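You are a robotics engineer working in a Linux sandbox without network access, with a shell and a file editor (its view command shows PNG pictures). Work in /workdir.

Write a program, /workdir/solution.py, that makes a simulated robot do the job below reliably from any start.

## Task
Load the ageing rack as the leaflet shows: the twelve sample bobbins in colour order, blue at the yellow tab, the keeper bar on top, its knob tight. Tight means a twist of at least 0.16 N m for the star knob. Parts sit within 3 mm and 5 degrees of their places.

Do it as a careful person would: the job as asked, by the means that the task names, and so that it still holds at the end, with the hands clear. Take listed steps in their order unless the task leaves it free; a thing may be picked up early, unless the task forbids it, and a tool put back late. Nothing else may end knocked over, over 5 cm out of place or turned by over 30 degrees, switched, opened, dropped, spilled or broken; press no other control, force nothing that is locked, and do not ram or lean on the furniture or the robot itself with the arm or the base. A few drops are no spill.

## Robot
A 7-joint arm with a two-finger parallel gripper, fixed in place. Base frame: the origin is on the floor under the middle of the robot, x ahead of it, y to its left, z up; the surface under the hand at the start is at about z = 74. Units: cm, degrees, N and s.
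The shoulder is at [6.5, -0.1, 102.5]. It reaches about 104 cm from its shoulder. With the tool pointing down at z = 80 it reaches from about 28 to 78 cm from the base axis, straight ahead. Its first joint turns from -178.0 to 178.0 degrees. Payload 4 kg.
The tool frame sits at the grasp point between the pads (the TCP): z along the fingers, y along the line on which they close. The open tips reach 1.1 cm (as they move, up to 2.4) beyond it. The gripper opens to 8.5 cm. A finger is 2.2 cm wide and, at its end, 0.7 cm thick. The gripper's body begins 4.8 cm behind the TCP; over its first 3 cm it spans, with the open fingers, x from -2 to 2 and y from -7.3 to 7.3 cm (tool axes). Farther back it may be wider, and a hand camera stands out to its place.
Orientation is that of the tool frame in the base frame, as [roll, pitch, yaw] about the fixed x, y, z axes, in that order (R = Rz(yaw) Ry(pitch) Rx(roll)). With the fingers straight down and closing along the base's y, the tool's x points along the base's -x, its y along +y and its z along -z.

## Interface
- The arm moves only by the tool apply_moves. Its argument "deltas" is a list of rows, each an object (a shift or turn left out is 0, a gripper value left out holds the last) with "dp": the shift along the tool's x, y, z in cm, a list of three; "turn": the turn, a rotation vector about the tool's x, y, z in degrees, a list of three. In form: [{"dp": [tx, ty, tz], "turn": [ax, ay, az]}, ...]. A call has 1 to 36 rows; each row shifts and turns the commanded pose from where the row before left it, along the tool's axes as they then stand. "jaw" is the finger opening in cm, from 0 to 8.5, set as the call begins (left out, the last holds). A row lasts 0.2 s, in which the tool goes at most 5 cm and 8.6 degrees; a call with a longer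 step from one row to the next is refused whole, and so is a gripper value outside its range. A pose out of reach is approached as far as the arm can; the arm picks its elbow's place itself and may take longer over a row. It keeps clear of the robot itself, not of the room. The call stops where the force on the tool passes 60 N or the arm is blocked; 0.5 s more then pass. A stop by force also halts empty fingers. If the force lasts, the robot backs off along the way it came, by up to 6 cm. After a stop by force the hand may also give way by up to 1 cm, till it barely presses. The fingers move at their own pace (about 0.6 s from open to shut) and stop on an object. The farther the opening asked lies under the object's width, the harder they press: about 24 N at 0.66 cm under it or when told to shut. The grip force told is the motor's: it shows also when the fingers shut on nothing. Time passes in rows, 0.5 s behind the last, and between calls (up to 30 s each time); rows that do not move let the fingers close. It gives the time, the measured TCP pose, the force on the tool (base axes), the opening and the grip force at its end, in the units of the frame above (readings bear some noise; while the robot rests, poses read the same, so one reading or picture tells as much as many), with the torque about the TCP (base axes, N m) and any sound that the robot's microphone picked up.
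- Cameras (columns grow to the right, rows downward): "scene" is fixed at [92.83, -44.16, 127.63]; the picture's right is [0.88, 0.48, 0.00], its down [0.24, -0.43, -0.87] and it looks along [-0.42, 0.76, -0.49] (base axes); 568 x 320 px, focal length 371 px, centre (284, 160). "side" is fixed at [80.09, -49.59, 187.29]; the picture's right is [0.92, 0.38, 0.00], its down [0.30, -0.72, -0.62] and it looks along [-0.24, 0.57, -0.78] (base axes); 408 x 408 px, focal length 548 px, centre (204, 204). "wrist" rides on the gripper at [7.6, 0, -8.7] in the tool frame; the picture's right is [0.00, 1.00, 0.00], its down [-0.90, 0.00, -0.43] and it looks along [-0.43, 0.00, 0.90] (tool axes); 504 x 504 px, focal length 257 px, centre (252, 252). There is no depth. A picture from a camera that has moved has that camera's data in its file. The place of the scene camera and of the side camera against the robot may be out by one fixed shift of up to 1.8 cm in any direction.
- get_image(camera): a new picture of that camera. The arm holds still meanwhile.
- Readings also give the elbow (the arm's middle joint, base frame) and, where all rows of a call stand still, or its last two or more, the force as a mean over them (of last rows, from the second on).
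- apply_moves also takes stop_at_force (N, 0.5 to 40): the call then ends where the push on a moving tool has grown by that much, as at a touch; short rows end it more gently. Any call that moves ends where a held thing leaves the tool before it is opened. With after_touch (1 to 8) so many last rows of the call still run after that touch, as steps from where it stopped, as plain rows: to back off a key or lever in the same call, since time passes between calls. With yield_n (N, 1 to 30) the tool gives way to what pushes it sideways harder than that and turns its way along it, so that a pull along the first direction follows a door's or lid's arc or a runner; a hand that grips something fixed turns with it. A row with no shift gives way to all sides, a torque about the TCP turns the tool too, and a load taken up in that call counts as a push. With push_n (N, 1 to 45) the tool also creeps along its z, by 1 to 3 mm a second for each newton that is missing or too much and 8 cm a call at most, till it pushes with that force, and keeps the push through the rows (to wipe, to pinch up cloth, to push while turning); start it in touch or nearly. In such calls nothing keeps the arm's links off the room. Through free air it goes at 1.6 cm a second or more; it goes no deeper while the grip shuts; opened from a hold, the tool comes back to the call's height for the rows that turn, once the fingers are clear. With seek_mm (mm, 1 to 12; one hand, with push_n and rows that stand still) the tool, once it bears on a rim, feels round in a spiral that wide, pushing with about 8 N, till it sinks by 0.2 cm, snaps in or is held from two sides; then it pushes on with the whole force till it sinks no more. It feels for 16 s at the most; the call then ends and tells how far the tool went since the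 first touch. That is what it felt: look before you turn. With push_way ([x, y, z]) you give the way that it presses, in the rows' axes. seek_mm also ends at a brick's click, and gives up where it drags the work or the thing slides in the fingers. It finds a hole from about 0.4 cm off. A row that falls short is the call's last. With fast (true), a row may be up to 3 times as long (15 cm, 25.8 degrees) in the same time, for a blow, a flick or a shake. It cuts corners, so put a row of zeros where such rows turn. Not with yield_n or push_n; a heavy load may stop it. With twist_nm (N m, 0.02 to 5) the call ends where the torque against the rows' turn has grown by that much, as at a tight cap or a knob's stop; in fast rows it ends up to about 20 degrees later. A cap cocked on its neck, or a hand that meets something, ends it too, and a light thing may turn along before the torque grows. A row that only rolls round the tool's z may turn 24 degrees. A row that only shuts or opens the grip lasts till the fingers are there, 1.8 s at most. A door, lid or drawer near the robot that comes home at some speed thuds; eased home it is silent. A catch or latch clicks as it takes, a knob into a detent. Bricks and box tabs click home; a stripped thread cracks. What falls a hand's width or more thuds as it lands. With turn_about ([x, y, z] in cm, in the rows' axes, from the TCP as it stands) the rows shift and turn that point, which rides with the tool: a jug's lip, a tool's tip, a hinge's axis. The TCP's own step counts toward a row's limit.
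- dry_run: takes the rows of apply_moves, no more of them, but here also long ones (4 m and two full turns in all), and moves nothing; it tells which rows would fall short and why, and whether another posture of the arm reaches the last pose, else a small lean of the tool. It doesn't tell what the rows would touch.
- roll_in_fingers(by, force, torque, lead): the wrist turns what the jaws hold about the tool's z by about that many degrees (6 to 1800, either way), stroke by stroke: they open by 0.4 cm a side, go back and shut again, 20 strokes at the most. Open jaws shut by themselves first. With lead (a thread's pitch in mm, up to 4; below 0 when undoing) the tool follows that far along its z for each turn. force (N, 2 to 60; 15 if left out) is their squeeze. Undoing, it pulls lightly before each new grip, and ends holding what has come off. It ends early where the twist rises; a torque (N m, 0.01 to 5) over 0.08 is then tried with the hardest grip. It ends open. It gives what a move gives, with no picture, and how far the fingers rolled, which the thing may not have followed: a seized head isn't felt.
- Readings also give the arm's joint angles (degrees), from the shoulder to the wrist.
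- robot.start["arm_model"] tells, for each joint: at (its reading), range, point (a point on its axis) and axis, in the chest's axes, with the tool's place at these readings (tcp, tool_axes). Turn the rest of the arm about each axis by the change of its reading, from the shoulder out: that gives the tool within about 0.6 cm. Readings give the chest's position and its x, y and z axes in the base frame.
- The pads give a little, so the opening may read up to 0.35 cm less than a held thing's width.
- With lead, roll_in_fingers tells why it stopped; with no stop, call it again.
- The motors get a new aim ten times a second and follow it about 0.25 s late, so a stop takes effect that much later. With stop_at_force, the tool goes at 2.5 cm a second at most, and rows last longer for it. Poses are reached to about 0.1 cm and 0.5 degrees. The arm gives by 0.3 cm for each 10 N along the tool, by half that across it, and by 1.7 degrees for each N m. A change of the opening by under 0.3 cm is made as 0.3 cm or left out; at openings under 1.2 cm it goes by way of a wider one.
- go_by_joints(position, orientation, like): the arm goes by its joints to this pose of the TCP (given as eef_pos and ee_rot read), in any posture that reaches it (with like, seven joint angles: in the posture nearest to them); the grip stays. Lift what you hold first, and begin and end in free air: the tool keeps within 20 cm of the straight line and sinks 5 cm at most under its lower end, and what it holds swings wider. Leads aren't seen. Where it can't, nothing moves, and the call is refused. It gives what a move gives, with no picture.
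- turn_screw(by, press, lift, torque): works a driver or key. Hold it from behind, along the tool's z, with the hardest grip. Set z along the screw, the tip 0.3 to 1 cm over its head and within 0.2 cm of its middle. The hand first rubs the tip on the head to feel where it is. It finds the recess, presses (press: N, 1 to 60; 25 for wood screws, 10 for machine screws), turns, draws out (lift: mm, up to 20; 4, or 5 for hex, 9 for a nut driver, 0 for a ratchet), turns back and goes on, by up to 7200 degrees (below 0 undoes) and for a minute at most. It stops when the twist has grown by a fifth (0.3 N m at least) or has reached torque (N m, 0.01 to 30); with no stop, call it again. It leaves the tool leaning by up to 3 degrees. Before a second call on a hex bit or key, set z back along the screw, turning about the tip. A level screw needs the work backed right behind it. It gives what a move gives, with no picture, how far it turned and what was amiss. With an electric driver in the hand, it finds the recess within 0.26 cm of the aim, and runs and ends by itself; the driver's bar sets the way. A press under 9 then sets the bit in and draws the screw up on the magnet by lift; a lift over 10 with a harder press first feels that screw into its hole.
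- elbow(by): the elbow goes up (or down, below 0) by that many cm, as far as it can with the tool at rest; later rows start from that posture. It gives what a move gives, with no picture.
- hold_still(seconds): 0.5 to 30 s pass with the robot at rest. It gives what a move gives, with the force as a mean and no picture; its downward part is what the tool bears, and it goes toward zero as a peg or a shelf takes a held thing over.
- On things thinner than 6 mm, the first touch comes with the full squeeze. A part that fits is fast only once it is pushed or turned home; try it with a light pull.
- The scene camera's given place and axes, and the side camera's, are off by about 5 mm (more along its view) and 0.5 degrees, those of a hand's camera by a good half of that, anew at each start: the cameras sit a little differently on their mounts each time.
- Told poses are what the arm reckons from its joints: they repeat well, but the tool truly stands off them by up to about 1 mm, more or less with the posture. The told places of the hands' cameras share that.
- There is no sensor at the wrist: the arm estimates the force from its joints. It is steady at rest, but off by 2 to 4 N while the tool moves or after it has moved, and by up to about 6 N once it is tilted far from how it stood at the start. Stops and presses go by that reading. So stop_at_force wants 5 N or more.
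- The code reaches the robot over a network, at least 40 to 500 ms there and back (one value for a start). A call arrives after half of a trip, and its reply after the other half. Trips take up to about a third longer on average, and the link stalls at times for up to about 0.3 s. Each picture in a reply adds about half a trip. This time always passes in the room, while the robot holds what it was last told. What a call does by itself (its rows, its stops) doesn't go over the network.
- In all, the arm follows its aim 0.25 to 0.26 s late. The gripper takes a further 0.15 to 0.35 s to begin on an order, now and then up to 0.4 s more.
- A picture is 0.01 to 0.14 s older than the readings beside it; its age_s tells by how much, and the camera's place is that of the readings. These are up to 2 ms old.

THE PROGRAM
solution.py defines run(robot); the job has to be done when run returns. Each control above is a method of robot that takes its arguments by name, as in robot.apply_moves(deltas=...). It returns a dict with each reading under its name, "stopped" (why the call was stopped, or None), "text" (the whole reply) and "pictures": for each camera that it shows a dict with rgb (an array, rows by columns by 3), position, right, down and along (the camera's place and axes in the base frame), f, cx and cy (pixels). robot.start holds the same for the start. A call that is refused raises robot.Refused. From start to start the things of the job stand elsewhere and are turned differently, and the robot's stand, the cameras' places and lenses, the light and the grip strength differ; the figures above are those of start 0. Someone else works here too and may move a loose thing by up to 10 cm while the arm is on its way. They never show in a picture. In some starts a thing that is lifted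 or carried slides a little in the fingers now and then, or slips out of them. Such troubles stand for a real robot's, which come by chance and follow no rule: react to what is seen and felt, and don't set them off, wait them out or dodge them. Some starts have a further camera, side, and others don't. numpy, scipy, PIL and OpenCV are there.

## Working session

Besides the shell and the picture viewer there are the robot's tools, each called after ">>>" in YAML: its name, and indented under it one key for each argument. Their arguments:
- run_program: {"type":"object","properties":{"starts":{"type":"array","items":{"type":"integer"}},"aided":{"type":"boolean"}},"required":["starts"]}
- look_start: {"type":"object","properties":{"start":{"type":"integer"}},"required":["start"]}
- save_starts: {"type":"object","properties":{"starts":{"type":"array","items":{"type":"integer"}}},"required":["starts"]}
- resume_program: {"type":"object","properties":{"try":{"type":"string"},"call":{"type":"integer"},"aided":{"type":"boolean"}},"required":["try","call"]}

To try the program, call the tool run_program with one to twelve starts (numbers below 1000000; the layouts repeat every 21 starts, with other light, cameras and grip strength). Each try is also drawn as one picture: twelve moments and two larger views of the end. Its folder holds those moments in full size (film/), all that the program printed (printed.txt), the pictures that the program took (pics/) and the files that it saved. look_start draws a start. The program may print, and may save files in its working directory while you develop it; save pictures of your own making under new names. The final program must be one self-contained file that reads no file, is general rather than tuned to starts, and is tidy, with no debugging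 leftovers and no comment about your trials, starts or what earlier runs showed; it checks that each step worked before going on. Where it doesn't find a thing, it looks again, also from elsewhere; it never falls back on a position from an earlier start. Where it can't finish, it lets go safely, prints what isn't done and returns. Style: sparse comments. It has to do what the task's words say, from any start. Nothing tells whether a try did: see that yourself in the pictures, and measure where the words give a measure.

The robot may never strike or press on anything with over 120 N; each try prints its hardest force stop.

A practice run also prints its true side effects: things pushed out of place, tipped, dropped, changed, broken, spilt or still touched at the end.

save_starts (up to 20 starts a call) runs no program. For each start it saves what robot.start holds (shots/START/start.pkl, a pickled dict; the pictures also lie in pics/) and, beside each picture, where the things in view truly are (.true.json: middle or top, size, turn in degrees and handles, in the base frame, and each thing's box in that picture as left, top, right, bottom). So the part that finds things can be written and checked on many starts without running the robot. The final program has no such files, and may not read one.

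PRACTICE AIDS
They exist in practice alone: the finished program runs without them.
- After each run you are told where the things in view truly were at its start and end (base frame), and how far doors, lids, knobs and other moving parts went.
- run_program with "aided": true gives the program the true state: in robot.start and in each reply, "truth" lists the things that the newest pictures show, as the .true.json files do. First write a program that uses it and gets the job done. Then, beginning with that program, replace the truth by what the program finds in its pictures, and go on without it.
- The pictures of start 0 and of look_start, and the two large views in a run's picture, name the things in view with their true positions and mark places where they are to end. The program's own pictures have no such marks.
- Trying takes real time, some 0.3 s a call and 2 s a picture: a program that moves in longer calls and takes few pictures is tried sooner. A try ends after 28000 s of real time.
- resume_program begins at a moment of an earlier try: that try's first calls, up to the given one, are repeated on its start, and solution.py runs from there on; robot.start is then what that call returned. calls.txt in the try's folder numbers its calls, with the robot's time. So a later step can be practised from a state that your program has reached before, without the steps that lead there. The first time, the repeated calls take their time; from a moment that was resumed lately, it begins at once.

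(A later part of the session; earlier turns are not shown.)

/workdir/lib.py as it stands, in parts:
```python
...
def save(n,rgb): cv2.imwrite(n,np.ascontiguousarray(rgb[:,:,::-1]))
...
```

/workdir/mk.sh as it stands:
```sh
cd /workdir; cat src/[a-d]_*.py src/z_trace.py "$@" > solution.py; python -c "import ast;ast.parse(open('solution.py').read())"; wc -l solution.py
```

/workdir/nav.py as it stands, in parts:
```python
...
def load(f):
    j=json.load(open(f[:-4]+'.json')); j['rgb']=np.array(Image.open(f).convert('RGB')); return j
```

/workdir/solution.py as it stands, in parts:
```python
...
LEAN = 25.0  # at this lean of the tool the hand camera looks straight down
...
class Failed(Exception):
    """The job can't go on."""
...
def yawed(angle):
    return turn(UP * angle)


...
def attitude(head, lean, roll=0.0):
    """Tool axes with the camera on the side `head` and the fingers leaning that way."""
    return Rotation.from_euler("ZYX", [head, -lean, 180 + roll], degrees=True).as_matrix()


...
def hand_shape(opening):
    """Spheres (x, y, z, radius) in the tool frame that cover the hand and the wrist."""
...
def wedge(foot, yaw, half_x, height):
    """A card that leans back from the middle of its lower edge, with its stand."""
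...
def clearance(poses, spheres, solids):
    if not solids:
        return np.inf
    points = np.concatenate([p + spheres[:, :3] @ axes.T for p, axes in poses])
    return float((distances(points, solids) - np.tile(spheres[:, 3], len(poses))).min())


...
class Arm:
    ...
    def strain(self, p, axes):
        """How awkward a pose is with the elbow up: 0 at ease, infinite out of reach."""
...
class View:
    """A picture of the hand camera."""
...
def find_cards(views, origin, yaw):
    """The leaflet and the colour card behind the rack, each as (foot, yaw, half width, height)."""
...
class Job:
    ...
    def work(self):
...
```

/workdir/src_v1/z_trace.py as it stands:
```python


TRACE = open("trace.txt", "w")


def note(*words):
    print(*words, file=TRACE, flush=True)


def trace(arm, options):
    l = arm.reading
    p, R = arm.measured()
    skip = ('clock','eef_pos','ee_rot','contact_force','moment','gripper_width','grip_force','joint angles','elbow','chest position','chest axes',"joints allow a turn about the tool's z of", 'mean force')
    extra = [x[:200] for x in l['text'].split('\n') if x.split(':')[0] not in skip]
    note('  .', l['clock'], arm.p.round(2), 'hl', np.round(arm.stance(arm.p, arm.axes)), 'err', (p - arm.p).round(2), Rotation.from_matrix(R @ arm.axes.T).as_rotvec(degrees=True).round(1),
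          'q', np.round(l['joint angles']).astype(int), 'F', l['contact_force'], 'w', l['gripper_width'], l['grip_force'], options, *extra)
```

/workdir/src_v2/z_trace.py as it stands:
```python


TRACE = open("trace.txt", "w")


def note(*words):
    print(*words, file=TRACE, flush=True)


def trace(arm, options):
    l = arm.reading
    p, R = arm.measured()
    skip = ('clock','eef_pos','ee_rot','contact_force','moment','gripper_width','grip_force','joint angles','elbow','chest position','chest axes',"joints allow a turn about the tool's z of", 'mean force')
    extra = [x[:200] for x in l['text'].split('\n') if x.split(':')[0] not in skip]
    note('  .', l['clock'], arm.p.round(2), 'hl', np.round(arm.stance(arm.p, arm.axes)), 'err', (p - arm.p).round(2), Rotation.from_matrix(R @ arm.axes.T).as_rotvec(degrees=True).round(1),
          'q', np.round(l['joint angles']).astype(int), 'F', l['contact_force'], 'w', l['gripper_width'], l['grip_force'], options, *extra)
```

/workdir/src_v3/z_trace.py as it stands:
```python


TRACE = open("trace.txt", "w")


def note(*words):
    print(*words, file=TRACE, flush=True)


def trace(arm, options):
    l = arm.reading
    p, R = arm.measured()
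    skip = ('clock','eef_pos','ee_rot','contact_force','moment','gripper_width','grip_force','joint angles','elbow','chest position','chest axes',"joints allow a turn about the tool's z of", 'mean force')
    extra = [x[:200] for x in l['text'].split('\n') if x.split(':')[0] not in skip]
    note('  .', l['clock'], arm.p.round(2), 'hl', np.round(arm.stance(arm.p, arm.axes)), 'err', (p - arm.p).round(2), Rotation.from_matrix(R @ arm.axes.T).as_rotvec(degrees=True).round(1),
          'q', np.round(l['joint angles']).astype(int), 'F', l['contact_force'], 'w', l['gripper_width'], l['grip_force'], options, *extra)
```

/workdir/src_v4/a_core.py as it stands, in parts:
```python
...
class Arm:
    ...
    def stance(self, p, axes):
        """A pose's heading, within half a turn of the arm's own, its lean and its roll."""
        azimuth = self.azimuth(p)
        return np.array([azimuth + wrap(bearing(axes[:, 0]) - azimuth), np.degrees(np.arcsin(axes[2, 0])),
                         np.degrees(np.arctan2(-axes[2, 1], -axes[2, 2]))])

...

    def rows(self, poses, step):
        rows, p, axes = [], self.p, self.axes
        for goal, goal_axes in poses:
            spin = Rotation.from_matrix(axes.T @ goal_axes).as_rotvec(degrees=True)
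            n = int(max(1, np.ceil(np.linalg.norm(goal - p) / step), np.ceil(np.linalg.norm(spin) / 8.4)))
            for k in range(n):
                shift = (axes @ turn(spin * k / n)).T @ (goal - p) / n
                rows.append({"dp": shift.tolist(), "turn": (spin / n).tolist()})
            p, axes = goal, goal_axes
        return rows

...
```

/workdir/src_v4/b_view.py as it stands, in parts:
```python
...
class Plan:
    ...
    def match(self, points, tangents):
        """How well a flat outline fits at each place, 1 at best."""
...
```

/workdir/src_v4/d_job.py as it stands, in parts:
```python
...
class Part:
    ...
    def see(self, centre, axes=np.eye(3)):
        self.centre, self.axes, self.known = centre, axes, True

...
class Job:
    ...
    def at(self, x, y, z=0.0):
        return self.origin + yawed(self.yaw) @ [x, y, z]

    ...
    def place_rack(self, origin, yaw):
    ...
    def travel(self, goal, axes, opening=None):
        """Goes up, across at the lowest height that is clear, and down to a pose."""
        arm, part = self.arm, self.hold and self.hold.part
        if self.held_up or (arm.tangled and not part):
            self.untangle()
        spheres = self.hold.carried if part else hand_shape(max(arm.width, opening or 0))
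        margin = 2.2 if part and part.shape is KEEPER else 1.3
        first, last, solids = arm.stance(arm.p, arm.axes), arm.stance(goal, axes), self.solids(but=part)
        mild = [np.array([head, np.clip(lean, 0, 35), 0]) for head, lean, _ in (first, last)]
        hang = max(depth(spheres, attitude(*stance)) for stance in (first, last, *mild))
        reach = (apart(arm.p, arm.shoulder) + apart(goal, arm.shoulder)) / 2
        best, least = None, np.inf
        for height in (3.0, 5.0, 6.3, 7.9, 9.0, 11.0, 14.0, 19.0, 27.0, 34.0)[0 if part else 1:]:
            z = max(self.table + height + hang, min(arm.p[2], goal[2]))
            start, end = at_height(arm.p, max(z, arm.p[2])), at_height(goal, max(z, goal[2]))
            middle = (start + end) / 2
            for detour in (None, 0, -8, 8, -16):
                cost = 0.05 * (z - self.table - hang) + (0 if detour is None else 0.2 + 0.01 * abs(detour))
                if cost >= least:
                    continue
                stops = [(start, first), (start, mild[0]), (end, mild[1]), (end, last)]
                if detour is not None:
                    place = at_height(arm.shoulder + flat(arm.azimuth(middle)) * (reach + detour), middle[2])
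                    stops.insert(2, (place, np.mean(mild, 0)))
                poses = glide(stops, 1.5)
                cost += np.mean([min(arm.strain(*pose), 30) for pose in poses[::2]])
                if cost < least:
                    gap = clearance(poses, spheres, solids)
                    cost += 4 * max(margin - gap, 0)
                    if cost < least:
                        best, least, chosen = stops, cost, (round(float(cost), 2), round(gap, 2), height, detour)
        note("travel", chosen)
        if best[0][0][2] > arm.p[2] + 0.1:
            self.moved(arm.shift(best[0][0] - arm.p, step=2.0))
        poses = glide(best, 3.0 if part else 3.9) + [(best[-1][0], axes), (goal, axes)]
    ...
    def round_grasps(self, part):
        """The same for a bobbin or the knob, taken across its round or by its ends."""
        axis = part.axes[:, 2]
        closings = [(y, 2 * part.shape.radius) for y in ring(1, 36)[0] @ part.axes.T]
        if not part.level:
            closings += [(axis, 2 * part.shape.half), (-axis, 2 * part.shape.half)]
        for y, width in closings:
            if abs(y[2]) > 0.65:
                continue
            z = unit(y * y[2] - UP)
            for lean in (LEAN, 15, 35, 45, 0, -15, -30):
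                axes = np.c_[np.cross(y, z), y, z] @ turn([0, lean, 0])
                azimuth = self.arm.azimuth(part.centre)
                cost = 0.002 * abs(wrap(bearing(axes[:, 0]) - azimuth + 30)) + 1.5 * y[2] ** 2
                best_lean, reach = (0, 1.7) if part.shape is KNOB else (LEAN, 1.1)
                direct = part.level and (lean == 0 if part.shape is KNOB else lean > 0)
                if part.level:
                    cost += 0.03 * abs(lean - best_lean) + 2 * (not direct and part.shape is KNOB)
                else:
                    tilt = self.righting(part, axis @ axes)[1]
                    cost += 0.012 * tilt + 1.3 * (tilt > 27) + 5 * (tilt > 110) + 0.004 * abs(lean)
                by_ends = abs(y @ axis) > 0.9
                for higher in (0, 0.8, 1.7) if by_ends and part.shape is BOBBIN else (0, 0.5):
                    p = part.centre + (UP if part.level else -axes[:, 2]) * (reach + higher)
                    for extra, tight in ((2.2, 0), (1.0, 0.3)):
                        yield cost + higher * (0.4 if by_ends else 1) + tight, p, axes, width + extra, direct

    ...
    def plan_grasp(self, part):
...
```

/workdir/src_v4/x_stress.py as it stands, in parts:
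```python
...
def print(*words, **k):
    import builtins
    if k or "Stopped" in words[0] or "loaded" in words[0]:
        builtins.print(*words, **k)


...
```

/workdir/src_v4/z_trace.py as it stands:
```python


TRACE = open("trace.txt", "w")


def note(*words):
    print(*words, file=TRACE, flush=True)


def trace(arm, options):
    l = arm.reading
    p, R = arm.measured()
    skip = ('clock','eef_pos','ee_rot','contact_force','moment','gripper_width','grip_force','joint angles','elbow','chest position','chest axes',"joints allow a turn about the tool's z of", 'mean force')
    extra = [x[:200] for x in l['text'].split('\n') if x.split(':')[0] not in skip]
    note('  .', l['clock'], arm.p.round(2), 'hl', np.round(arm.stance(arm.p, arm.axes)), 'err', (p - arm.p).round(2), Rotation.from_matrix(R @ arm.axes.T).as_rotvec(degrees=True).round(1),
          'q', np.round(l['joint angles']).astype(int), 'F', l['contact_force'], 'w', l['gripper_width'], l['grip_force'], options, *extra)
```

```bash
cd /workdir && n=$(grep -n "^grasp green" runs/032_start63/trace.txt | head -1 | cut -d: -f1); sed -n "$((n-2)),$((n+14))p" runs/032_start63/trace.txt | cut -c1-400; echo ...; grep -n -A14 "^grasp green" runs/032_start63/trace.txt | tail -15 | cut -c1-260
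```

```text
  . 100.7 [41.87 38.2  85.96] hl [-15.  25.   0.] err [-0.02  0.05  0.04] [ 0.4  0.  -0. ] q [ 84  40  36  99   2  38 -72] F [1.1, 1.8, 0.5] w 5.33 0.1 {}
seated? orange [-0.02  0.04 -0.09] 0.83
grasp green ((21.24, -1.77), array([45., 45., -0.])) (np.float64(1.1), (6.6000000000000005, True)) {(25, np.float64(1.1)): 0.7, (25, np.float64(1.6)): 0.0, (15, np.float64(1.1)): 0.7, (15, np.float64(1.6)): 0.0, (35, np.float64(1.1)): 0.6, (35, np.float64(1.6)): 0.0, (45, np.float64(1.1)): 1.0, (45, np.float64(1.6)): 0.6}
travel (3.98, 3.04, 19.0, None)
  . 103.5 [41.87 38.2  94.87] hl [-15.  25.   0.] err [-0.06  0.06  0.06] [ 0.4 -0.1 -0. ] q [ 85  32  38  93   4  51 -71] F [0.3, -0.3, 0.9] w 5.33 0.1 {}
  . 107.7 [90.72 16.48 85.32] hl [45. 45. -0.] err [-0.68  0.24  9.39] [-6.9  7.1 -0.9] q [  3  76 -14   2  -8  75  41] F [-0.2, 0.1, 1.4] w 6.64 0.2 {'jaw': 6.6000000000000005} out of reach, approached as far as the arm can: row 14 (row 14: joint 4 at its end (1 is at the shoulder); short by 0.7 cm and 1.0 degrees)
RETRY green the arm was held up
UNTANGLE [  3.  76. -14.   2.  -8.  75.  41.]
  . 108.6 [90.04 16.72 94.71] hl [44. 35.  0.] err [-0.01  0.01  0.07] [ 0.1 -0.1  0. ] q [  3  76 -14   2  -8  75  41] F [-1.1, -0.2, 1.0] w 6.64 0.0 {}
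  . 112.7 [ 49.15   8.59 103.92] hl [44. 35.  0.] err [-0.1  -0.07 -0.11] [ 0.  -0.3 -0.1] q [-41   6 -36 114 -35  42  72] F [0.1, 1.0, 2.1] w 6.64 0.1 {}
  . 114.7 [ 49.47   9.14 104.21] hl [34. 29.  3.] err [0. 0. 0.] [0. 0. 0.] q [-27   6 -28 110 -22  44  47] F [-0.7, -0.5, -0.2] w 6.64 0.0 {'go_by_joints': {'position': [49.458207130544, 9.134446856140169, 104.2223191108031], 'like': [-23.31854310341548, 5.733333333333333, -23.933333333333334, 109.60000000000001, -23.266666666666666, 44.53333333333333, 48.13333333333334], 'orientation': [-176.763
  . 116.7 [ 50.53   9.31 105.62] hl [23. 25.  3.] err [0. 0. 0.] [0. 0. 0.] q [ -6   6 -12 105 -12  48  24] F [-1.3, -2.0, 1.8] w 6.64 0.1 {'go_by_joints': {'position': [50.50949405590216, 9.300156600133684, 105.60788431642727], 'like': [-6.037086206830956, 5.366666666666666, -11.966666666666669, 104.8, -11.633333333333333, 47.266666666666666, 24.06666666666667], 'orientation': [-177.5108331265432
  . 118.7 [ 52.16   9.35 108.21] hl [11. 25.  0.] err [0. 0. 0.] [0. 0. 0.] q [  9   5  -2 100   0  50   0] F [-1.7, -0.5, 2.8] w 6.64 0.1 {'go_by_joints': {'position': [52.17138555600511, 9.329163512191595, 108.21284415343854], 'like': [11.244370689753566, 5.0, 0.0, 100.0, 0.0, 50.0, 0.0], 'orientation': [179.99617839079215, -25.005273730807072, 11.237853413871825]}}
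travel (0.75, 13.19, 5.0, None)
  . 121.7 [24.   29.56 90.33] hl [45.  9. -0.] err [ 0.01  0.07 -0.06] [-0.2  0.1 -0.3] q [ 41  13 -24 124  14  36 -30] F [1.3, -0.7, 1.7] w 8.51 0.1 {'jaw': 8.5}
travel (0.76, 12.16, 5.0, None)
  . 123.5 [34.6  26.02 90.33] hl [45.  9. -0.] err [ 0.05  0.05 -0.01] [-0.1  0.1 -0.3] q [ 24  18 -22 118  11  37  -8] F [-0.7, 0.1, 2.2] w 8.51 0.0 {'jaw': 8.5}
...
117:grasp green ((22.71, -1.77), array([45., 45., -0.])) (np.float64(1.1), (6.6000000000000005, True)) {(25, np.float64(1.1)): 0.7, (25, np.float64(1.6)): 0.0, (15, np.float64(1.1)): 0.7, (15, np.float64(1.6)): 0.0, (35, np.float64(1.1)): 0.6, (35, np.float64(
118-travel (4.58, 1.01, 14.0, -16)
119-  . 143.8 [90.73 16.48 85.32] hl [45. 45.  0.] err [-0.02 -0.1  -0.01] [-0.1  0.1  0. ] q [ -8  73 -31  38  -6  41  54] F [0.0, 3.2, 4.2] w 6.64 0.1 {'jaw': 6.6000000000000005}
120-  bobbin green -9.0 [14.] 0.02
121-  . 145.0 [90.74 16.57 80.82] hl [45. 45.  0.] err [-0.   -0.11  0.03] [-0.   0.1  0.1] q [ -8  76 -32  39  -6  37  57] F [-2.7, 1.3, 1.2] w 6.64 0.0 {}
122-  bobbin green -9.0 [14.] 0.02
123-  . 147.4 [90.73 16.59 76.79] hl [45. 45. -0.] err [-0.07 -0.12  0.  ] [-0.   0.2  0.1] q [ -8  80 -33  38  -6  35  59] F [-1.3, 0.4, 2.0] w 6.64 0.0 {'stop_at_force': 8}
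124-  . 149.1 [90.73 16.59 76.79] hl [45. 45. -0.] err [-0.07 -0.13  0.02] [-0.   0.2 -0.3] q [ -8  80 -32  39  -6  34  59] F [0.8, 0.2, 2.3] w 4.36 35.7 {'jaw': 0.0}
125-seat ((0.89, 0.54), array([-45.,  45.,  -0.]))
126-travel (2.19, 1.54, 14.0, None)
127-  . 153.2 [90.73 16.59 93.13] hl [45. 45. -0.] err [-0.04 -0.08  0.11] [-0.   0.2 -0.3] q [ -6  68 -29  34  -6  48  49] F [-1.1, 1.5, 1.5] w 4.36 35.9 {}
128-  . 159.3 [45.83 34.23 84.21] hl [-45.  45.  -0.] err [0.04 0.07 0.03] [-0.  -0.2 -0.2] q [ 94  65  59  84  -8  58 -94] F [-2.9, 1.7, 0.7] w 4.36 35.9 {}
129-in hand green [ 0.04  0.08 -0.12] 0.88 free [ 0.08  0.09 -0.14] 2.1 0.88 1.39 1.38
130-  . 161.0 [45.83 34.25 82.1 ] hl [-45.  45.  -0.] err [ 0.01 -0.01  0.03] [-0.2  0.  -0.2] q [ 93  67  58  84  -9  56 -95] F [-2.2, 2.6, 1.0] w 4.36 35.9 {}
131-  . 163.9 [45.83 34.25 77.85] hl [-45.  45.  -0.] err [-0.01  0.06  0.21] [-0.1 -0.  -0.2] q [ 92  71  56  84 -10  54 -97] F [-1.2, 2.0, 3.3] w 4.36 35.9 {'stop_at_force': 7}
```

```bash
cd /workdir && python - <<'E'
import glob,re
for f in sorted(glob.glob('runs/0*/trace.txt')):
    for l in open(f):
        m=re.match(r'grasp (\w+) \(\((\S+), (\S+)\), array\((.*?)\)\)',l)
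        if m and float(m[3])<0.1 and 'True' in l.split('{')[0]: print(f.split('/')[1],m[1],m[2],m[3],m[4])
E
grep -n "14[35]\.[0-9] s\|14[46]\.[0-9] s" runs/032_start63/calls.txt; ls runs/032_start63/pics | tail -24; ls runs/032_start63/film; python - <<'E'
import json,glob
for s in (0,):
    for f in glob.glob(f'shots/{s}/pics/*.true.json'):
        t=json.load(open(f)); t=t if isinstance(t,list) else t.get('things',t)
        for x in t:
            if 'card' in x['name'] or 'green' in x['name']: print(f,x)
E
```

```text
012_start21 green 16.58 -1.17 [55., 45., -0.]
020_start5 yellow 8.81 -0.51 [ 5., 25., -0.]
020_start5 teal 9.29 -0.35 [50., 25., -0.]
020_start5 teal 9.98 -0.46 [-130.,   15.,   -0.]
020_start5 teal 7.25 -0.2 [-41.,  45.,  -9.]
032_start63 green 21.24 -1.77 [45., 45., -0.]
032_start63 green 22.71 -1.77 [45., 45., -0.]
82:82 143.8 s apply_moves
83:83 143.8 s get_image
84:84 145.0 s apply_moves
85:85 145.1 s get_image
084_wrist.json
084_wrist.png
086_wrist.json
086_wrist.png
089_wrist.json
089_wrist.png
091_wrist.json
091_wrist.png
094_wrist.json
094_wrist.png
096_wrist.json
096_wrist.png
098_wrist.json
098_wrist.png
100_wrist.json
100_wrist.png
103_wrist.json
103_wrist.png
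105_wrist.json
105_wrist.png
111_wrist.json
111_wrist.png
117_wrist.json
117_wrist.png
00_0s.png
01_15s.png
02_27s.png
03_43s.png
04_62s.png
05_73s.png
06_91s.png
07_104s.png
08_119s.png
09_133s.png
10_153s.png
11_170s.png
shots/0/pics/000_wrist.true.json {'name': 'green sample bobbin', 'centre': [90.7, 16.5, 75.8], 'size': [4.4, 4.4, 3.6], 'yaw': 71.0, 'tilt': 0, 'foot_top_z': [74.0, 77.6]}
shots/0/pics/000_side.true.json {'name': 'green sample bobbin', 'centre': [90.7, 16.5, 75.8], 'size': [4.4, 4.4, 3.6], 'yaw': 71.0, 'tilt': 0, 'foot_top_z': [74.0, 77.6], 'box': [352, 296, 375, 321]}
shots/0/pics/000_scene.true.json {'name': 'green sample bobbin', 'centre': [90.7, 16.5, 75.8], 'size': [4.4, 4.4, 3.6], 'yaw': 71.0, 'tilt': 0, 'foot_top_z': [74.0, 77.6], 'box': [415, 236, 441, 265]}
```

```bash
cd /workdir && python - <<'E'
import json,glob,numpy as np
from PIL import Image
fs=[]
for f in sorted(glob.glob('runs/032_start63/pics/*_wrist.json')):
    j=json.load(open(f)); p=np.array(j['position'])
    if p[0]>80: print(f,p); fs.append(f[:-4]+'png')
ims=[Image.open(f).convert('RGB') for f in fs[-2:]]+[Image.open('runs/032_start63/film/10_153s.png').convert('RGB')]
W=sum(i.width for i in ims); o=Image.new('RGB',(W,max(i.height for i in ims))); x=0
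for i in ims: o.paste(i,(x,0)); x+=i.width
o.save('v/g63.png')
for f in glob.glob('runs/032_start63/pics/*.true.json')+glob.glob('shots/0/pics/*.true.json'):
    t=json.load(open(f)); t=t if isinstance(t,list) else t.get('things',t)
    for x in t:
        if 'card' in x['name']: print(f,x)
E
grep -h "^rack" runs/032_start63/trace.txt; grep -n "card" runs/0*/printed.txt | head -3
```

```text
runs/032_start63/pics/096_wrist.json [ 84.74   2.89 101.99]
runs/032_start63/pics/098_wrist.json [ 84.     3.59 101.95]
runs/032_start63/pics/103_wrist.json [90.2  15.82 96.73]
runs/032_start63/pics/105_wrist.json [90.25 15.89 92.28]
rack [45.56 29.64 75.28] -44.96 [ 0.01 -0.11  0.27  0.03  0.15 -0.1 ] 56
rack [45.31 29.66 75.12] -45.02 [-0.19  0.01  0.39 -0.04  0.15 -0.1 ] 96
```

View /workdir/v/g63.png

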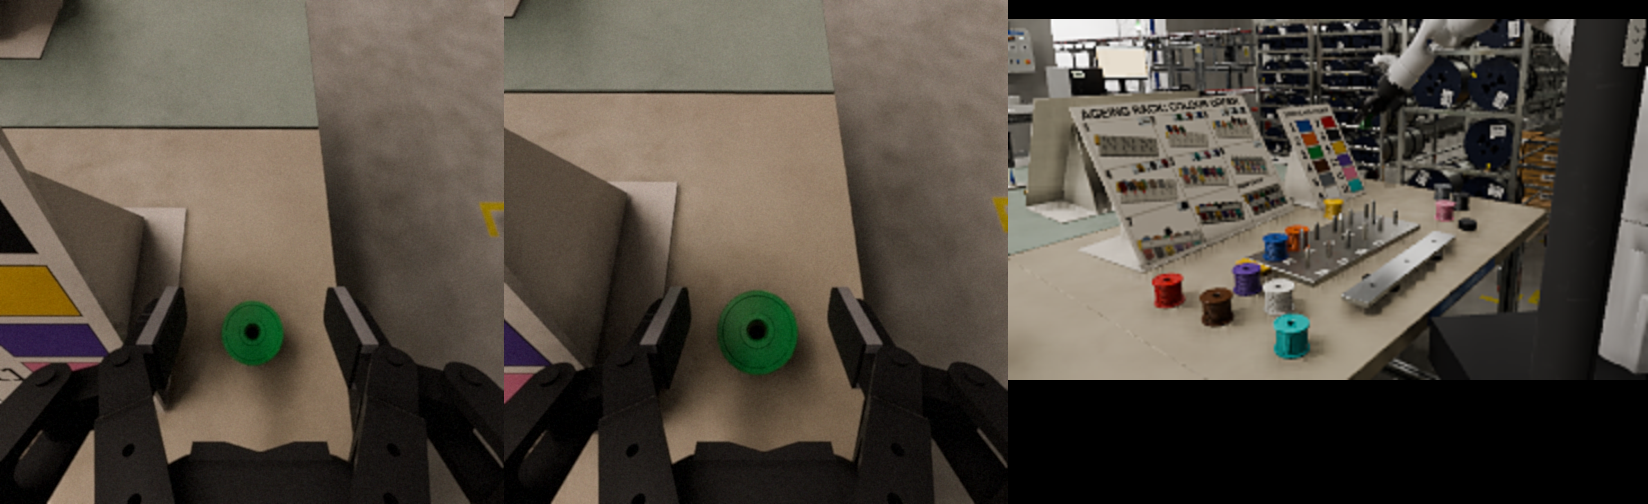

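```bash
cd /workdir && sh mk.sh >/dev/null && cat > t_card.py <<'E'
import json,glob,numpy as np,cv2,types,pickle
from PIL import Image
import solution as S
np.set_printoptions(precision=2,suppress=True)
run='runs/032_start63'; mount=np.array([-0.19,0.01,0.39,-0.04,0.15,-0.1]); origin=np.array([45.31,29.66,75.12]); yaw=-45.02
def view(f,opening=8.5):
    j=json.load(open(f)); j['rgb']=np.array(Image.open(f[:-4]+'png').convert('RGB')); return S.View(j,opening,mount)
fs=[f for f in sorted(glob.glob(run+'/pics/*_wrist.json')) if '000_' not in f]
wide=[view(f) for f in fs[:8]]
cards=S.find_cards(wide,origin,yaw)
loc=lambda p:(p-origin)@S.yawed(yaw)
for c in cards: print(loc(c[0]),c[1]-yaw,c[2:])
v=view(run+'/pics/103_wrist.json',6.6)
def hit(px,z):
    d=v.axes@np.r_[(np.array(px)-v.middle)/v.f,1]; return v.position+d*(z-v.position[2])/d[2]
print('card foot corner',loc(hit((166,407),74)),'base far corner',loc(hit((186,208),74)),'bobbin',loc(np.array([90.7,16.5,75.8])))
axes=S.attitude(45,45); p=np.array([90.73,16.59,76.79])
for less in (0,1,1.5,2):
    foot,y,h,H=cards[-1]
    print(less,[round(S.clearance([(p+S.UP*l,axes)],S.hand_shape(6.6),[S.wedge(foot,y,h-less,H)]),2) for l in (0,2,4,6,9,14)])
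a=cv2.imread(run+'/film/00_0s.png').astype(np.float32); b=cv2.imread(run+'/film/11_170s.png').astype(np.float32)
print(a.shape)
for name,(x0,y0,x1,y1) in dict(card=(265,95,350,180),leaflet=(90,100,240,200)).items():
    print(name,cv2.phaseCorrelate(a[y0:y1,x0:x1].mean(2),b[y0:y1,x0:x1].mean(2)))
cv2.imwrite('v/c63.png',cv2.resize(np.hstack([a[80:230,250:400],b[80:230,250:400],np.clip(abs(a-b)*3,0,255)[80:230,250:400]]),None,fx=3,fy=3))
E
python t_card.py
```

```text
[-10.46  19.48  -1.2 ] 5.0 (22.0, 26.5)
[26.4 17.2 -1.2] 0.0 (11.0, 23.1)
card foot corner [34.92 17.41 -1.12] base far corner [34.97 34.47 -1.12] bobbin [41.39 22.8   0.68]
0 [-1.9, -1.67, -1.07, -0.71, -0.17, 0.99]
1 [-1.27, -0.96, -0.67, -0.07, 0.52, 1.46]
1.5 [-0.97, -0.77, -0.17, 0.19, 0.97, 1.83]
2 [-0.47, -0.29, -0.01, 0.51, 1.32, 2.25]
(400, 640, 3)
card ((-0.3784704989310086, -0.12238764995979068), 0.6738937323770405)
leaflet ((-0.004362089764711641, -0.0014273137016971305), 0.9991482123057047)[ WARN:0@8.469] global loadsave.cpp:1063 imwrite_ Unsupported depth image for selected encoder is fallbacked to CV_8U.
```

View /workdir/v/c63.png

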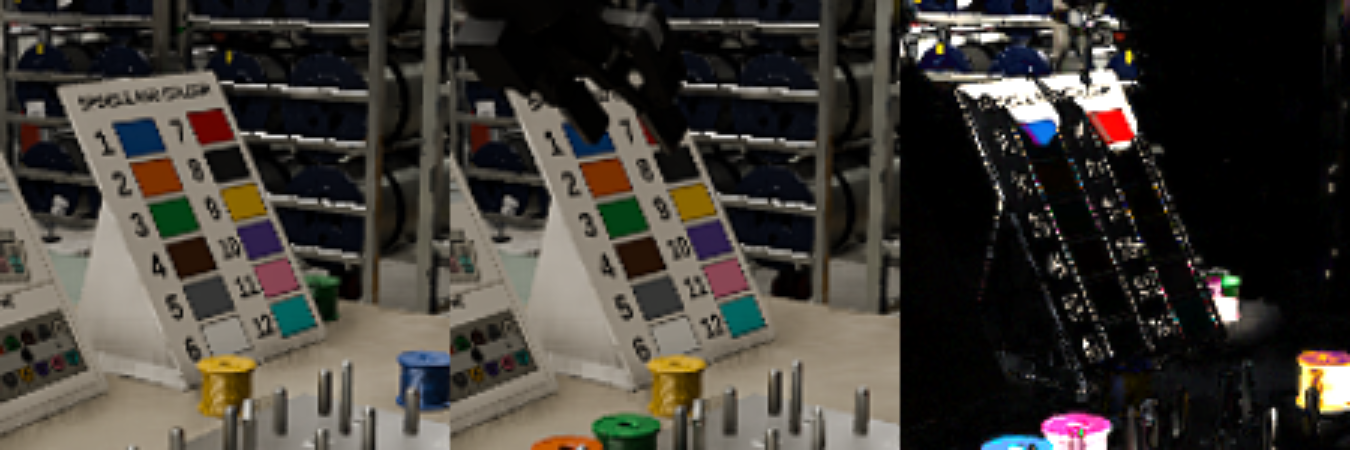

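```bash
cd /workdir && python - <<'E'
d=open('src/d_job.py').read()
d=d.replace("for lean in (LEAN, 15, 35, 45, 0, -15, -30):","for lean in (LEAN, 15, 35, 45, 55, 0, -15, -30):")
d=d.replace('''                cost += np.mean([min(arm.strain(*pose), 30) for pose in poses[::2]])
''','''                strains = np.array([arm.strain(*pose) for pose in poses[::2]])
                cost += np.minimum(strains, 30).mean() + 4 * np.isinf(strains).any()
''')
open('src/d_job.py','w').write(d)
E
sh mk.sh && cat > t_g.py <<'E'
import pickle,numpy as np,types,ast
import solution as S
np.set_printoptions(precision=2,suppress=True)
s=pickle.load(open('shots/0/start.pkl','rb'))
job=S.Job(types.SimpleNamespace(start=s)); job.place_rack(np.array([45.31,29.66,75.12]),-45.02)
found=ast.literal_eval(next(l for l in open('runs/032_start63/trace.txt') if l.startswith('found'))[6:])
for k,(p,(_,c)) in enumerate(zip(job.parts,found)):
    p.see(job.at(*c) if k>1 else p.seat,S.yawed(job.yaw))
job.fixtures=[S.wedge(job.at(-10.46,19.48,-1.2),job.yaw+5,22,26.5),S.wedge(job.at(26.4,17.2,-1.2),job.yaw,11,23.1)]
g=job.parts[2]
p,axes,opening,direct=job.plan_grasp(g); print(job.chosen,opening,direct,p-g.centre)
true=[S.wedge(job.at(24.95,17.4,-1.2),job.yaw,10,23.1)]
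for a,pp,o in ((axes,p,opening),(S.attitude(45,45),g.centre+S.UP*1.1,6.6)):
    print([round(S.clearance([(pp+S.UP*l,a)],S.hand_shape(o),true),2) for l in (0,2,4,6,9,14)],job.arm.strain(pp,a))
E
python t_g.py; cat trace.txt | cut -c1-400
```

```text
1626 solution.py
((18.65, -1.19), array([50., 55., -0.])) 5.4 False [0.  0.  1.6]
[0.81, 0.99, 1.45, 1.93, 2.64, 3.35] 0.0
[0.03, 0.16, 0.49, 1.07, 1.87, 2.82] 0.0
grasp green ((18.65, -1.19), array([50., 55., -0.])) (np.float64(1.6), (5.4, False)) {(25, np.float64(1.1)): 0.7, (25, np.float64(1.6)): 0.0, (15, np.float64(1.1)): 0.7, (15, np.float64(1.6)): 0.0, (35, np.float64(1.1)): 0.6, (35, np.float64(1.6)): 0.0, (45, np.float64(1.1)): 1.0, (45, np.float64(1.6)): 0.7, (55, np.float64(1.1)): 9.6, (55, np.float64(1.6)): 4.8}
```

```bash
cd /workdir && cat >> solution.py <<'E'


class Short(Job):
    def fit(self, part):
        if part.name == "brown":
            raise Failed("enough")
        super().fit(part)


def run(robot):
    Short(robot).work()
E
python -m py_compile solution.py
```

```text
(no output)
```

>>> run_program:
  starts: [63,21]
  aided: true

```text
start 63: the program ran to its end; ended at 306 s after 184 calls; force stops 0; side effects: none; picture: runs/033_start63/film.png
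truly, at the start (base frame, cm): blue sample bobbin middle [63.1, 13.4, 75.8], turned -117.0 degrees; orange sample bobbin middle [35.8, 54.4, 75.8], turned -37.0 degrees; green sample bobbin middle [90.7, 16.5, 75.8], turned 71.0 degrees; brown sample bobbin middle [19.8, 50.4, 75.8], turned -78.0 degrees; grey sample bobbin middle [74.1, -0.7, 75.8], turned 88.0 degrees; white sample bobbin middle [21.6, 42.0, 75.8], turned -149.0 degrees; red sample bobbin middle [25.8, 57.9, 75.8], turned 151.0 degrees; black sample bobbin middle [65.4, -2.0, 75.8], turned -136.0 degrees; yellow sample bobbin middle [63.4, 28.7, 75.8], turned -42.0 degrees; purple sample bobbin middle [28.2, 46.7, 75.8], turned -111.0 degrees; pink sample bobbin middle [58.7, 4.3, 75.8], turned -51.0 degrees; teal sample bobbin middle [11.3, 40.7, 75.8], turned 153.0 degrees; keeper bar middle [31.7, 20.6, 75.6], turned -42.0 degrees; star knob middle [50.8, 2.2, 75.0], turned -50.0 degrees; ageing rack middle [44.5, 30.4, 77.2], turned -45.0 degrees
truly, at the end (base frame, cm): blue sample bobbin middle [38.0, 42.2, 77.0], turned -126.0 degrees; orange sample bobbin middle [41.9, 38.2, 77.0], turned -67.0 degrees; green sample bobbin middle [45.9, 34.2, 77.0], turned -19.0 degrees; brown sample bobbin middle [19.8, 50.4, 75.8], turned -78.0 degrees; grey sample bobbin middle [74.1, -0.7, 75.8], turned 88.0 degrees; white sample bobbin middle [21.6, 42.0, 75.8], turned -149.0 degrees; red sample bobbin middle [25.8, 57.9, 75.8], turned 151.0 degrees; black sample bobbin middle [65.4, -2.0, 75.8], turned -136.0 degrees; yellow sample bobbin middle [63.4, 28.7, 75.8], turned -42.0 degrees; purple sample bobbin middle [28.2, 46.7, 75.8], turned -111.0 degrees; pink sample bobbin middle [58.7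, 4.3, 75.8], turned -51.0 degrees; teal sample bobbin middle [11.3, 40.7, 75.8], turned 153.0 degrees; keeper bar middle [31.7, 20.6, 75.6], turned -42.0 degrees; star knob middle [50.8, 2.2, 75.0], turned -50.0 degrees; ageing rack middle [44.6, 30.4, 77.2], turned -45.0 degrees; leaflet middle [58.5, 58.1, 87.3], turned -39.0 degrees
green bobbin: the arm was held up
green bobbin: the arm was held up
green bobbin: the arm was held up
green bobbin: the arm was held up
green bobbin: the arm was held up
Stopped: enough. Not fitted: brown bobbin, grey bobbin, white bobbin, red bobbin, black bobbin, yellow bobbin, purple bobbin, pink bobbin, teal bobbin, keeper bar, knob.

start 21: the program ran to its end; ended at 361 s after 205 calls; force stops 0; side effects: none; picture: runs/033_start21/film.png
truly, at the start (base frame, cm): blue sample bobbin middle [63.1, 13.4, 75.8], turned -117.0 degrees; orange sample bobbin middle [35.8, 54.4, 75.8], turned -37.0 degrees; green sample bobbin middle [90.7, 16.5, 75.8], turned 71.0 degrees; brown sample bobbin middle [19.8, 50.4, 75.8], turned -78.0 degrees; grey sample bobbin middle [74.1, -0.7, 75.8], turned 88.0 degrees; white sample bobbin middle [21.6, 42.0, 75.8], turned -149.0 degrees; red sample bobbin middle [25.8, 57.9, 75.8], turned 151.0 degrees; black sample bobbin middle [65.4, -2.0, 75.8], turned -136.0 degrees; yellow sample bobbin middle [63.4, 28.7, 75.8], turned -42.0 degrees; purple sample bobbin middle [28.2, 46.7, 75.8], turned -111.0 degrees; pink sample bobbin middle [58.7, 4.3, 75.8], turned -51.0 degrees; teal sample bobbin middle [11.3, 40.7, 75.8], turned 153.0 degrees; keeper bar middle [31.7, 20.6, 75.6], turned -42.0 degrees; star knob middle [50.8, 2.2, 75.0], turned -50.0 degrees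; ageing rack middle [44.5, 30.4, 77.2], turned -45.0 degrees
truly, at the end (base frame, cm): blue sample bobbin middle [37.9, 42.2, 77.0], turned -127.0 degrees; orange sample bobbin middle [41.9, 38.2, 77.0], turned -67.0 degrees; green sample bobbin middle [45.8, 34.3, 77.0], turned -16.0 degrees; brown sample bobbin middle [19.8, 50.4, 75.8], turned -78.0 degrees; grey sample bobbin middle [74.1, -0.7, 75.8], turned 88.0 degrees; white sample bobbin middle [21.6, 42.0, 75.8], turned -149.0 degrees; red sample bobbin middle [25.8, 57.9, 75.8], turned 151.0 degrees; black sample bobbin middle [65.4, -2.0, 75.8], turned -136.0 degrees; yellow sample bobbin middle [63.4, 28.7, 75.8], turned -42.0 degrees; purple sample bobbin middle [28.2, 46.7, 75.8], turned -111.0 degrees; pink sample bobbin middle [58.7, 4.3, 75.8], turned -51.0 degrees; teal sample bobbin middle [11.3, 40.7, 75.8], turned 153.0 degrees; keeper bar middle [31.7, 20.6, 75.6], turned -42.0 degrees; star knob middle [50.8, 2.2, 75.0], turned -50.0 degrees; ageing rack middle [44.5, 30.4, 77.2], turned -45.0 degrees; leaflet middle [58.5, 58.1, 87.3], turned -39.0 degrees
green bobbin: the arm was held up
green bobbin: the arm was held up
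green bobbin: the arm was held up
green bobbin: the arm was held up
green bobbin: the arm was held up
green bobbin: the arm was held up
Stopped: enough. Not fitted: brown bobbin, grey bobbin, white bobbin, red bobbin, black bobbin, yellow bobbin, purple bobbin, pink bobbin, teal bobbin, keeper bar, knob.
```

```bash
cd /workdir && for s in 63 21; do echo == $s; grep -B3 "^RETRY" runs/033_start$s/trace.txt | grep -v "^RETRY\|^--" | sed 's/np.float64//g; s/ {(25.*//; s/out of reach, approached as far as the arm can//' | cut -c1-290; done
```

```text
== 63
travel (9.05, 1.26, 14.0, None)
  . 103.6 [41.89 38.19 90.14] hl [-15.  25.   0.] err [-0.07 -0.    0.05] [-0.1 -0.1 -0.2] q [ 60  33  -1  95  33  50 -97] F [-1.6, 0.2, 0.8] w 5.33 0.1 {}
  . 108.0 [90.71 16.46 85.82] hl [55. 55. -0.] err [-1.66  0.42  4.61] [-16.5  11.5  -2.4] q [  1  80 -56   4  29  75  50] F [-0.2, 1.2, 1.6] w 5.33 0.0 {'jaw': 5.4} : row 14 (row 14: joint 4 at its end (1 is at the shoulder); short by 1.6 cm and 2.0 degrees)
grasp green ((16.25, -0.75), array([55., 55., -0.])) ((1.6), (5.4, False))
travel (11.14, 1.69, 14.0, -16)
  . 143.1 [90.72 16.5  85.82] hl [55. 55.  0.] err [-2.14 -0.36  3.35] [-16.8  11.9  -0.5] q [  1  80 -28   2   0  77  54] F [1.3, 0.9, 0.4] w 5.44 0.1 {'jaw': 5.4} : row 10 (row 10: joint 4 at its end (1 is at the shoulder); short by 2.0 cm and 1.0 degrees)
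grasp green ((17.66, -0.75), array([55., 55., -0.])) ((1.6), (5.4, False))
travel (11.14, 1.7, 14.0, -16)
  . 177.6 [90.72 16.48 85.82] hl [55. 55. -0.] err [-1.92 -0.42  3.64] [-16.9  11.5  -0.7] q [  1  80 -27   1   0  77  54] F [0.5, 0.1, 1.6] w 5.44 0.0 {'jaw': 5.4} : row 10 (row 10: joint 4 at its end (1 is at the shoulder); short by 2.0 cm and 1.0 degrees)
grasp green ((19.19, -0.75), array([55., 55., -0.])) ((1.6), (5.4, False))
travel (11.14, 1.7, 14.0, -16)
  . 212.8 [90.72 16.49 85.82] hl [55. 55. -0.] err [-1.91 -0.41  3.58] [-16.6  11.4  -0.4] q [  1  80 -27   2  -1  76  54] F [1.6, 0.2, 2.3] w 5.44 0.0 {'jaw': 5.4} : row 10 (row 10: joint 4 at its end (1 is at the shoulder); short by 2.0 cm and 1.0 degrees)
grasp green ((20.68, -0.75), array([55., 55., -0.])) ((1.6), (5.4, False))
travel (11.14, 1.7, 14.0, -16)
  . 247.7 [90.71 16.49 85.82] hl [55. 55.  0.] err [-1.92 -0.35  3.57] [-17.   11.3  -0.7] q [  1  79 -28   4   1  76  54] F [-0.7, 0.4, 1.9] w 5.44 0.1 {'jaw': 5.4} : row 10 (row 10: joint 4 at its end (1 is at the shoulder); short by 2.0 cm and 1.0 degrees)
== 21
travel (10.2, 0.97, 14.0, None)
  . 108.7 [41.87 38.22 90.19] hl [-15.  25.   0.] err [ 0.02 -0.02  0.05] [ 0.  0. -0.] q [ 82  36  33  96   6  44 -74] F [-2.1, 0.0, -1.9] w 5.24 0.1 {}
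  . 113.0 [90.66 16.52 85.86] hl [55. 55. -0.] err [-1.62  0.59  4.34] [-16.2  11.7  -2.3] q [  2  79 -32   2   5  76  51] F [-2.9, 0.3, -1.4] w 5.53 0.0 {'jaw': 5.4} : row 14 (row 14: joint 4 at its end (1 is at the shoulder); short by 1.7 cm and 2.0 degrees)
grasp green ((18.22, -0.96), array([55., 55., -0.])) ((1.6), (5.4, False))
travel (11.14, 1.49, 14.0, -16)
  . 150.8 [90.66 16.58 85.86] hl [55. 55.  0.] err [-1.88 -0.49  3.46] [-16.7  11.6  -0.7] q [  1  80 -28   3   0  76  54] F [-2.6, 1.0, 0.0] w 5.43 0.0 {'jaw': 5.4} : row 10 (row 10: joint 4 at its end (1 is at the shoulder); short by 1.9 cm and 1.0 degrees)
grasp green ((19.66, -0.95), array([55., 55., -0.])) ((1.6), (5.4, False))
travel (11.14, 1.51, 14.0, -16)
  . 187.6 [90.65 16.56 85.86] hl [55. 55.  0.] err [-1.91 -0.44  3.58] [-16.7  11.6  -0.7] q [  1  80 -28   3   0  76  54] F [-2.8, 2.1, -2.2] w 5.43 0.1 {'jaw': 5.4} : row 10 (row 10: joint 4 at its end (1 is at the shoulder); short by 2.0 cm and 1.0 degrees)
grasp green ((21.22, -0.96), array([55., 55., -0.])) ((1.6), (5.4, False))
travel (11.14, 1.49, 14.0, -16)
  . 225.5 [90.67 16.57 85.86] hl [55. 55. -0.] err [-1.98 -0.24  3.58] [-16.4  11.6  -0.5] q [  1  80 -28   1   0  77  54] F [-0.8, 1.4, -1.1] w 5.43 0.1 {'jaw': 5.4} : row 10 (row 10: joint 4 at its end (1 is at the shoulder); short by 1.9 cm and 1.0 degrees)
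grasp green ((22.66, -0.95), array([55., 55., -0.])) ((1.6), (5.4, False))
travel (11.14, 1.5, 14.0, -16)
  . 262.1 [90.65 16.57 85.86] hl [55. 55. -0.] err [-1.9  -0.24  3.6 ] [-16.5  11.5  -0.5] q [  1  80 -29   1   1  77  54] F [-2.5, 1.2, -1.3] w 5.43 0.0 {'jaw': 5.4} : row 10 (row 10: joint 4 at its end (1 is at the shoulder); short by 2.0 cm and 1.0 degrees)
grasp green ((24.18, -0.95), array([55., 55., -0.])) ((1.6), (5.4, False))
travel (11.14, 1.49, 14.0, -16)
  . 299.1 [90.66 16.56 85.86] hl [55. 55.  0.] err [-2.03 -0.55  3.35] [-16.6  12.2  -0.9] q [  1  80 -28   3   0  76  53] F [-2.9, -1.4, -2.2] w 5.43 0.1 {'jaw': 5.4} : row 10 (row 10: joint 4 at its end (1 is at the shoulder); short by 1.9 cm and 1.0 degrees)
```

```bash
cd /workdir && python - <<'E'
d=open('src/d_job.py').read()
d=d.replace('''        mild = [np.array([head, np.clip(lean, 0, 35), 0]) for head, lean, _ in (first, last)]
''','''        mild = [arm.eased(arm.p, first), arm.eased(goal, last)]
''')
open('src/d_job.py','w').write(d)
a=open('src/a_core.py').read()
a=a.replace('''    def rows(self, poses, step):
''','''    def eased(self, p, stance):
        """A stance with less lean and no roll, for travelling, unless that is harder to reach at a point."""
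        mild = np.array([stance[0], np.clip(stance[1], 0, 35), 0])
        return mild if self.strain(p, attitude(*mild)) < self.strain(p, attitude(*stance)) + 0.5 else stance

    def rows(self, poses, step):
''')
open('src/a_core.py','w').write(a)
E
sh mk.sh && cat >> solution.py <<'E'


class Short(Job):
    def fit(self, part):
        if part.name == "brown":
            raise Failed("enough")
        super().fit(part)


def run(robot):
    Short(robot).work()
E
python -m py_compile solution.py
```

```text
1631 solution.py
```

>>> run_program:
  starts: [63,21]
  aided: true

```text
start 63: the program ran to its end; ended at 173 s after 103 calls; force stops 0; side effects: none; picture: runs/034_start63/film.png
truly, at the start (base frame, cm): blue sample bobbin middle [63.1, 13.4, 75.8], turned -117.0 degrees; orange sample bobbin middle [35.8, 54.4, 75.8], turned -37.0 degrees; green sample bobbin middle [90.7, 16.5, 75.8], turned 71.0 degrees; brown sample bobbin middle [19.8, 50.4, 75.8], turned -78.0 degrees; grey sample bobbin middle [74.1, -0.7, 75.8], turned 88.0 degrees; white sample bobbin middle [21.6, 42.0, 75.8], turned -149.0 degrees; red sample bobbin middle [25.8, 57.9, 75.8], turned 151.0 degrees; black sample bobbin middle [65.4, -2.0, 75.8], turned -136.0 degrees; yellow sample bobbin middle [63.4, 28.7, 75.8], turned -42.0 degrees; purple sample bobbin middle [28.2, 46.7, 75.8], turned -111.0 degrees; pink sample bobbin middle [58.7, 4.3, 75.8], turned -51.0 degrees; teal sample bobbin middle [11.3, 40.7, 75.8], turned 153.0 degrees; keeper bar middle [31.7, 20.6, 75.6], turned -42.0 degrees; star knob middle [50.8, 2.2, 75.0], turned -50.0 degrees; ageing rack middle [44.5, 30.4, 77.2], turned -45.0 degrees
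truly, at the end (base frame, cm): blue sample bobbin middle [37.9, 42.2, 77.0], turned -126.0 degrees; orange sample bobbin middle [41.9, 38.2, 77.0], turned -67.0 degrees; green sample bobbin middle [45.8, 34.3, 77.0], turned 109.0 degrees; brown sample bobbin middle [19.8, 50.4, 75.8], turned -78.0 degrees; grey sample bobbin middle [74.1, -0.7, 75.8], turned 88.0 degrees; white sample bobbin middle [21.6, 42.0, 75.8], turned -149.0 degrees; red sample bobbin middle [25.8, 57.9, 75.8], turned 151.0 degrees; black sample bobbin middle [65.4, -2.0, 75.8], turned -136.0 degrees; yellow sample bobbin middle [63.4, 28.7, 75.8], turned -42.0 degrees; purple sample bobbin middle [28.2, 46.7, 75.8], turned -111.0 degrees; pink sample bobbin middle [58.7, 4.3, 75.8], turned -51.0 degrees; teal sample bobbin middle [11.3, 40.7, 75.8], turned 153.0 degrees; keeper bar middle [31.7, 20.6, 75.6], turned -42.0 degrees; star knob middle [50.8, 2.2, 75.0], turned -50.0 degrees; ageing rack middle [44.5, 30.4, 77.2], turned -45.0 degrees; leaflet middle [58.5, 58.1, 87.3], turned -39.0 degrees
green bobbin: it has to be set down first
Stopped: enough. Not fitted: brown bobbin, grey bobbin, white bobbin, red bobbin, black bobbin, yellow bobbin, purple bobbin, pink bobbin, teal bobbin, keeper bar, knob.

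start 21: the program ran to its end; ended at 187 s after 103 calls; force stops 0; side effects: none; picture: runs/034_start21/film.png
truly, at the start (base frame, cm): blue sample bobbin middle [63.1, 13.4, 75.8], turned -117.0 degrees; orange sample bobbin middle [35.8, 54.4, 75.8], turned -37.0 degrees; green sample bobbin middle [90.7, 16.5, 75.8], turned 71.0 degrees; brown sample bobbin middle [19.8, 50.4, 75.8], turned -78.0 degrees; grey sample bobbin middle [74.1, -0.7, 75.8], turned 88.0 degrees; white sample bobbin middle [21.6, 42.0, 75.8], turned -149.0 degrees; red sample bobbin middle [25.8, 57.9, 75.8], turned 151.0 degrees; black sample bobbin middle [65.4, -2.0, 75.8], turned -136.0 degrees; yellow sample bobbin middle [63.4, 28.7, 75.8], turned -42.0 degrees; purple sample bobbin middle [28.2, 46.7, 75.8], turned -111.0 degrees; pink sample bobbin middle [58.7, 4.3, 75.8], turned -51.0 degrees; teal sample bobbin middle [11.3, 40.7, 75.8], turned 153.0 degrees; keeper bar middle [31.7, 20.6, 75.6], turned -42.0 degrees; star knob middle [50.8, 2.2, 75.0], turned -50.0 degrees; ageing rack middle [44.5, 30.4, 77.2], turned -45.0 degrees
truly, at the end (base frame, cm): blue sample bobbin middle [37.9, 42.2, 77.0], turned -127.0 degrees; orange sample bobbin middle [41.9, 38.2, 77.0], turned -66.0 degrees; green sample bobbin middle [45.8, 34.3, 77.0], turned 109.0 degrees; brown sample bobbin middle [19.8, 50.4, 75.8], turned -78.0 degrees; grey sample bobbin middle [74.1, -0.7, 75.8], turned 88.0 degrees; white sample bobbin middle [21.6, 42.0, 75.8], turned -149.0 degrees; red sample bobbin middle [25.8, 57.9, 75.8], turned 151.0 degrees; black sample bobbin middle [65.4, -2.0, 75.8], turned -136.0 degrees; yellow sample bobbin middle [63.4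, 28.7, 75.8], turned -42.0 degrees; purple sample bobbin middle [28.2, 46.7, 75.8], turned -111.0 degrees; pink sample bobbin middle [58.7, 4.3, 75.8], turned -51.0 degrees; teal sample bobbin middle [11.3, 40.7, 75.8], turned 153.0 degrees; keeper bar middle [31.7, 20.6, 75.6], turned -42.0 degrees; star knob middle [50.8, 2.2, 75.0], turned -50.0 degrees; ageing rack middle [44.5, 30.4, 77.2], turned -45.0 degrees; leaflet middle [58.5, 58.1, 87.3], turned -39.0 degrees
green bobbin: it has to be set down first
Stopped: enough. Not fitted: brown bobbin, grey bobbin, white bobbin, red bobbin, black bobbin, yellow bobbin, purple bobbin, pink bobbin, teal bobbin, keeper bar, knob.
```

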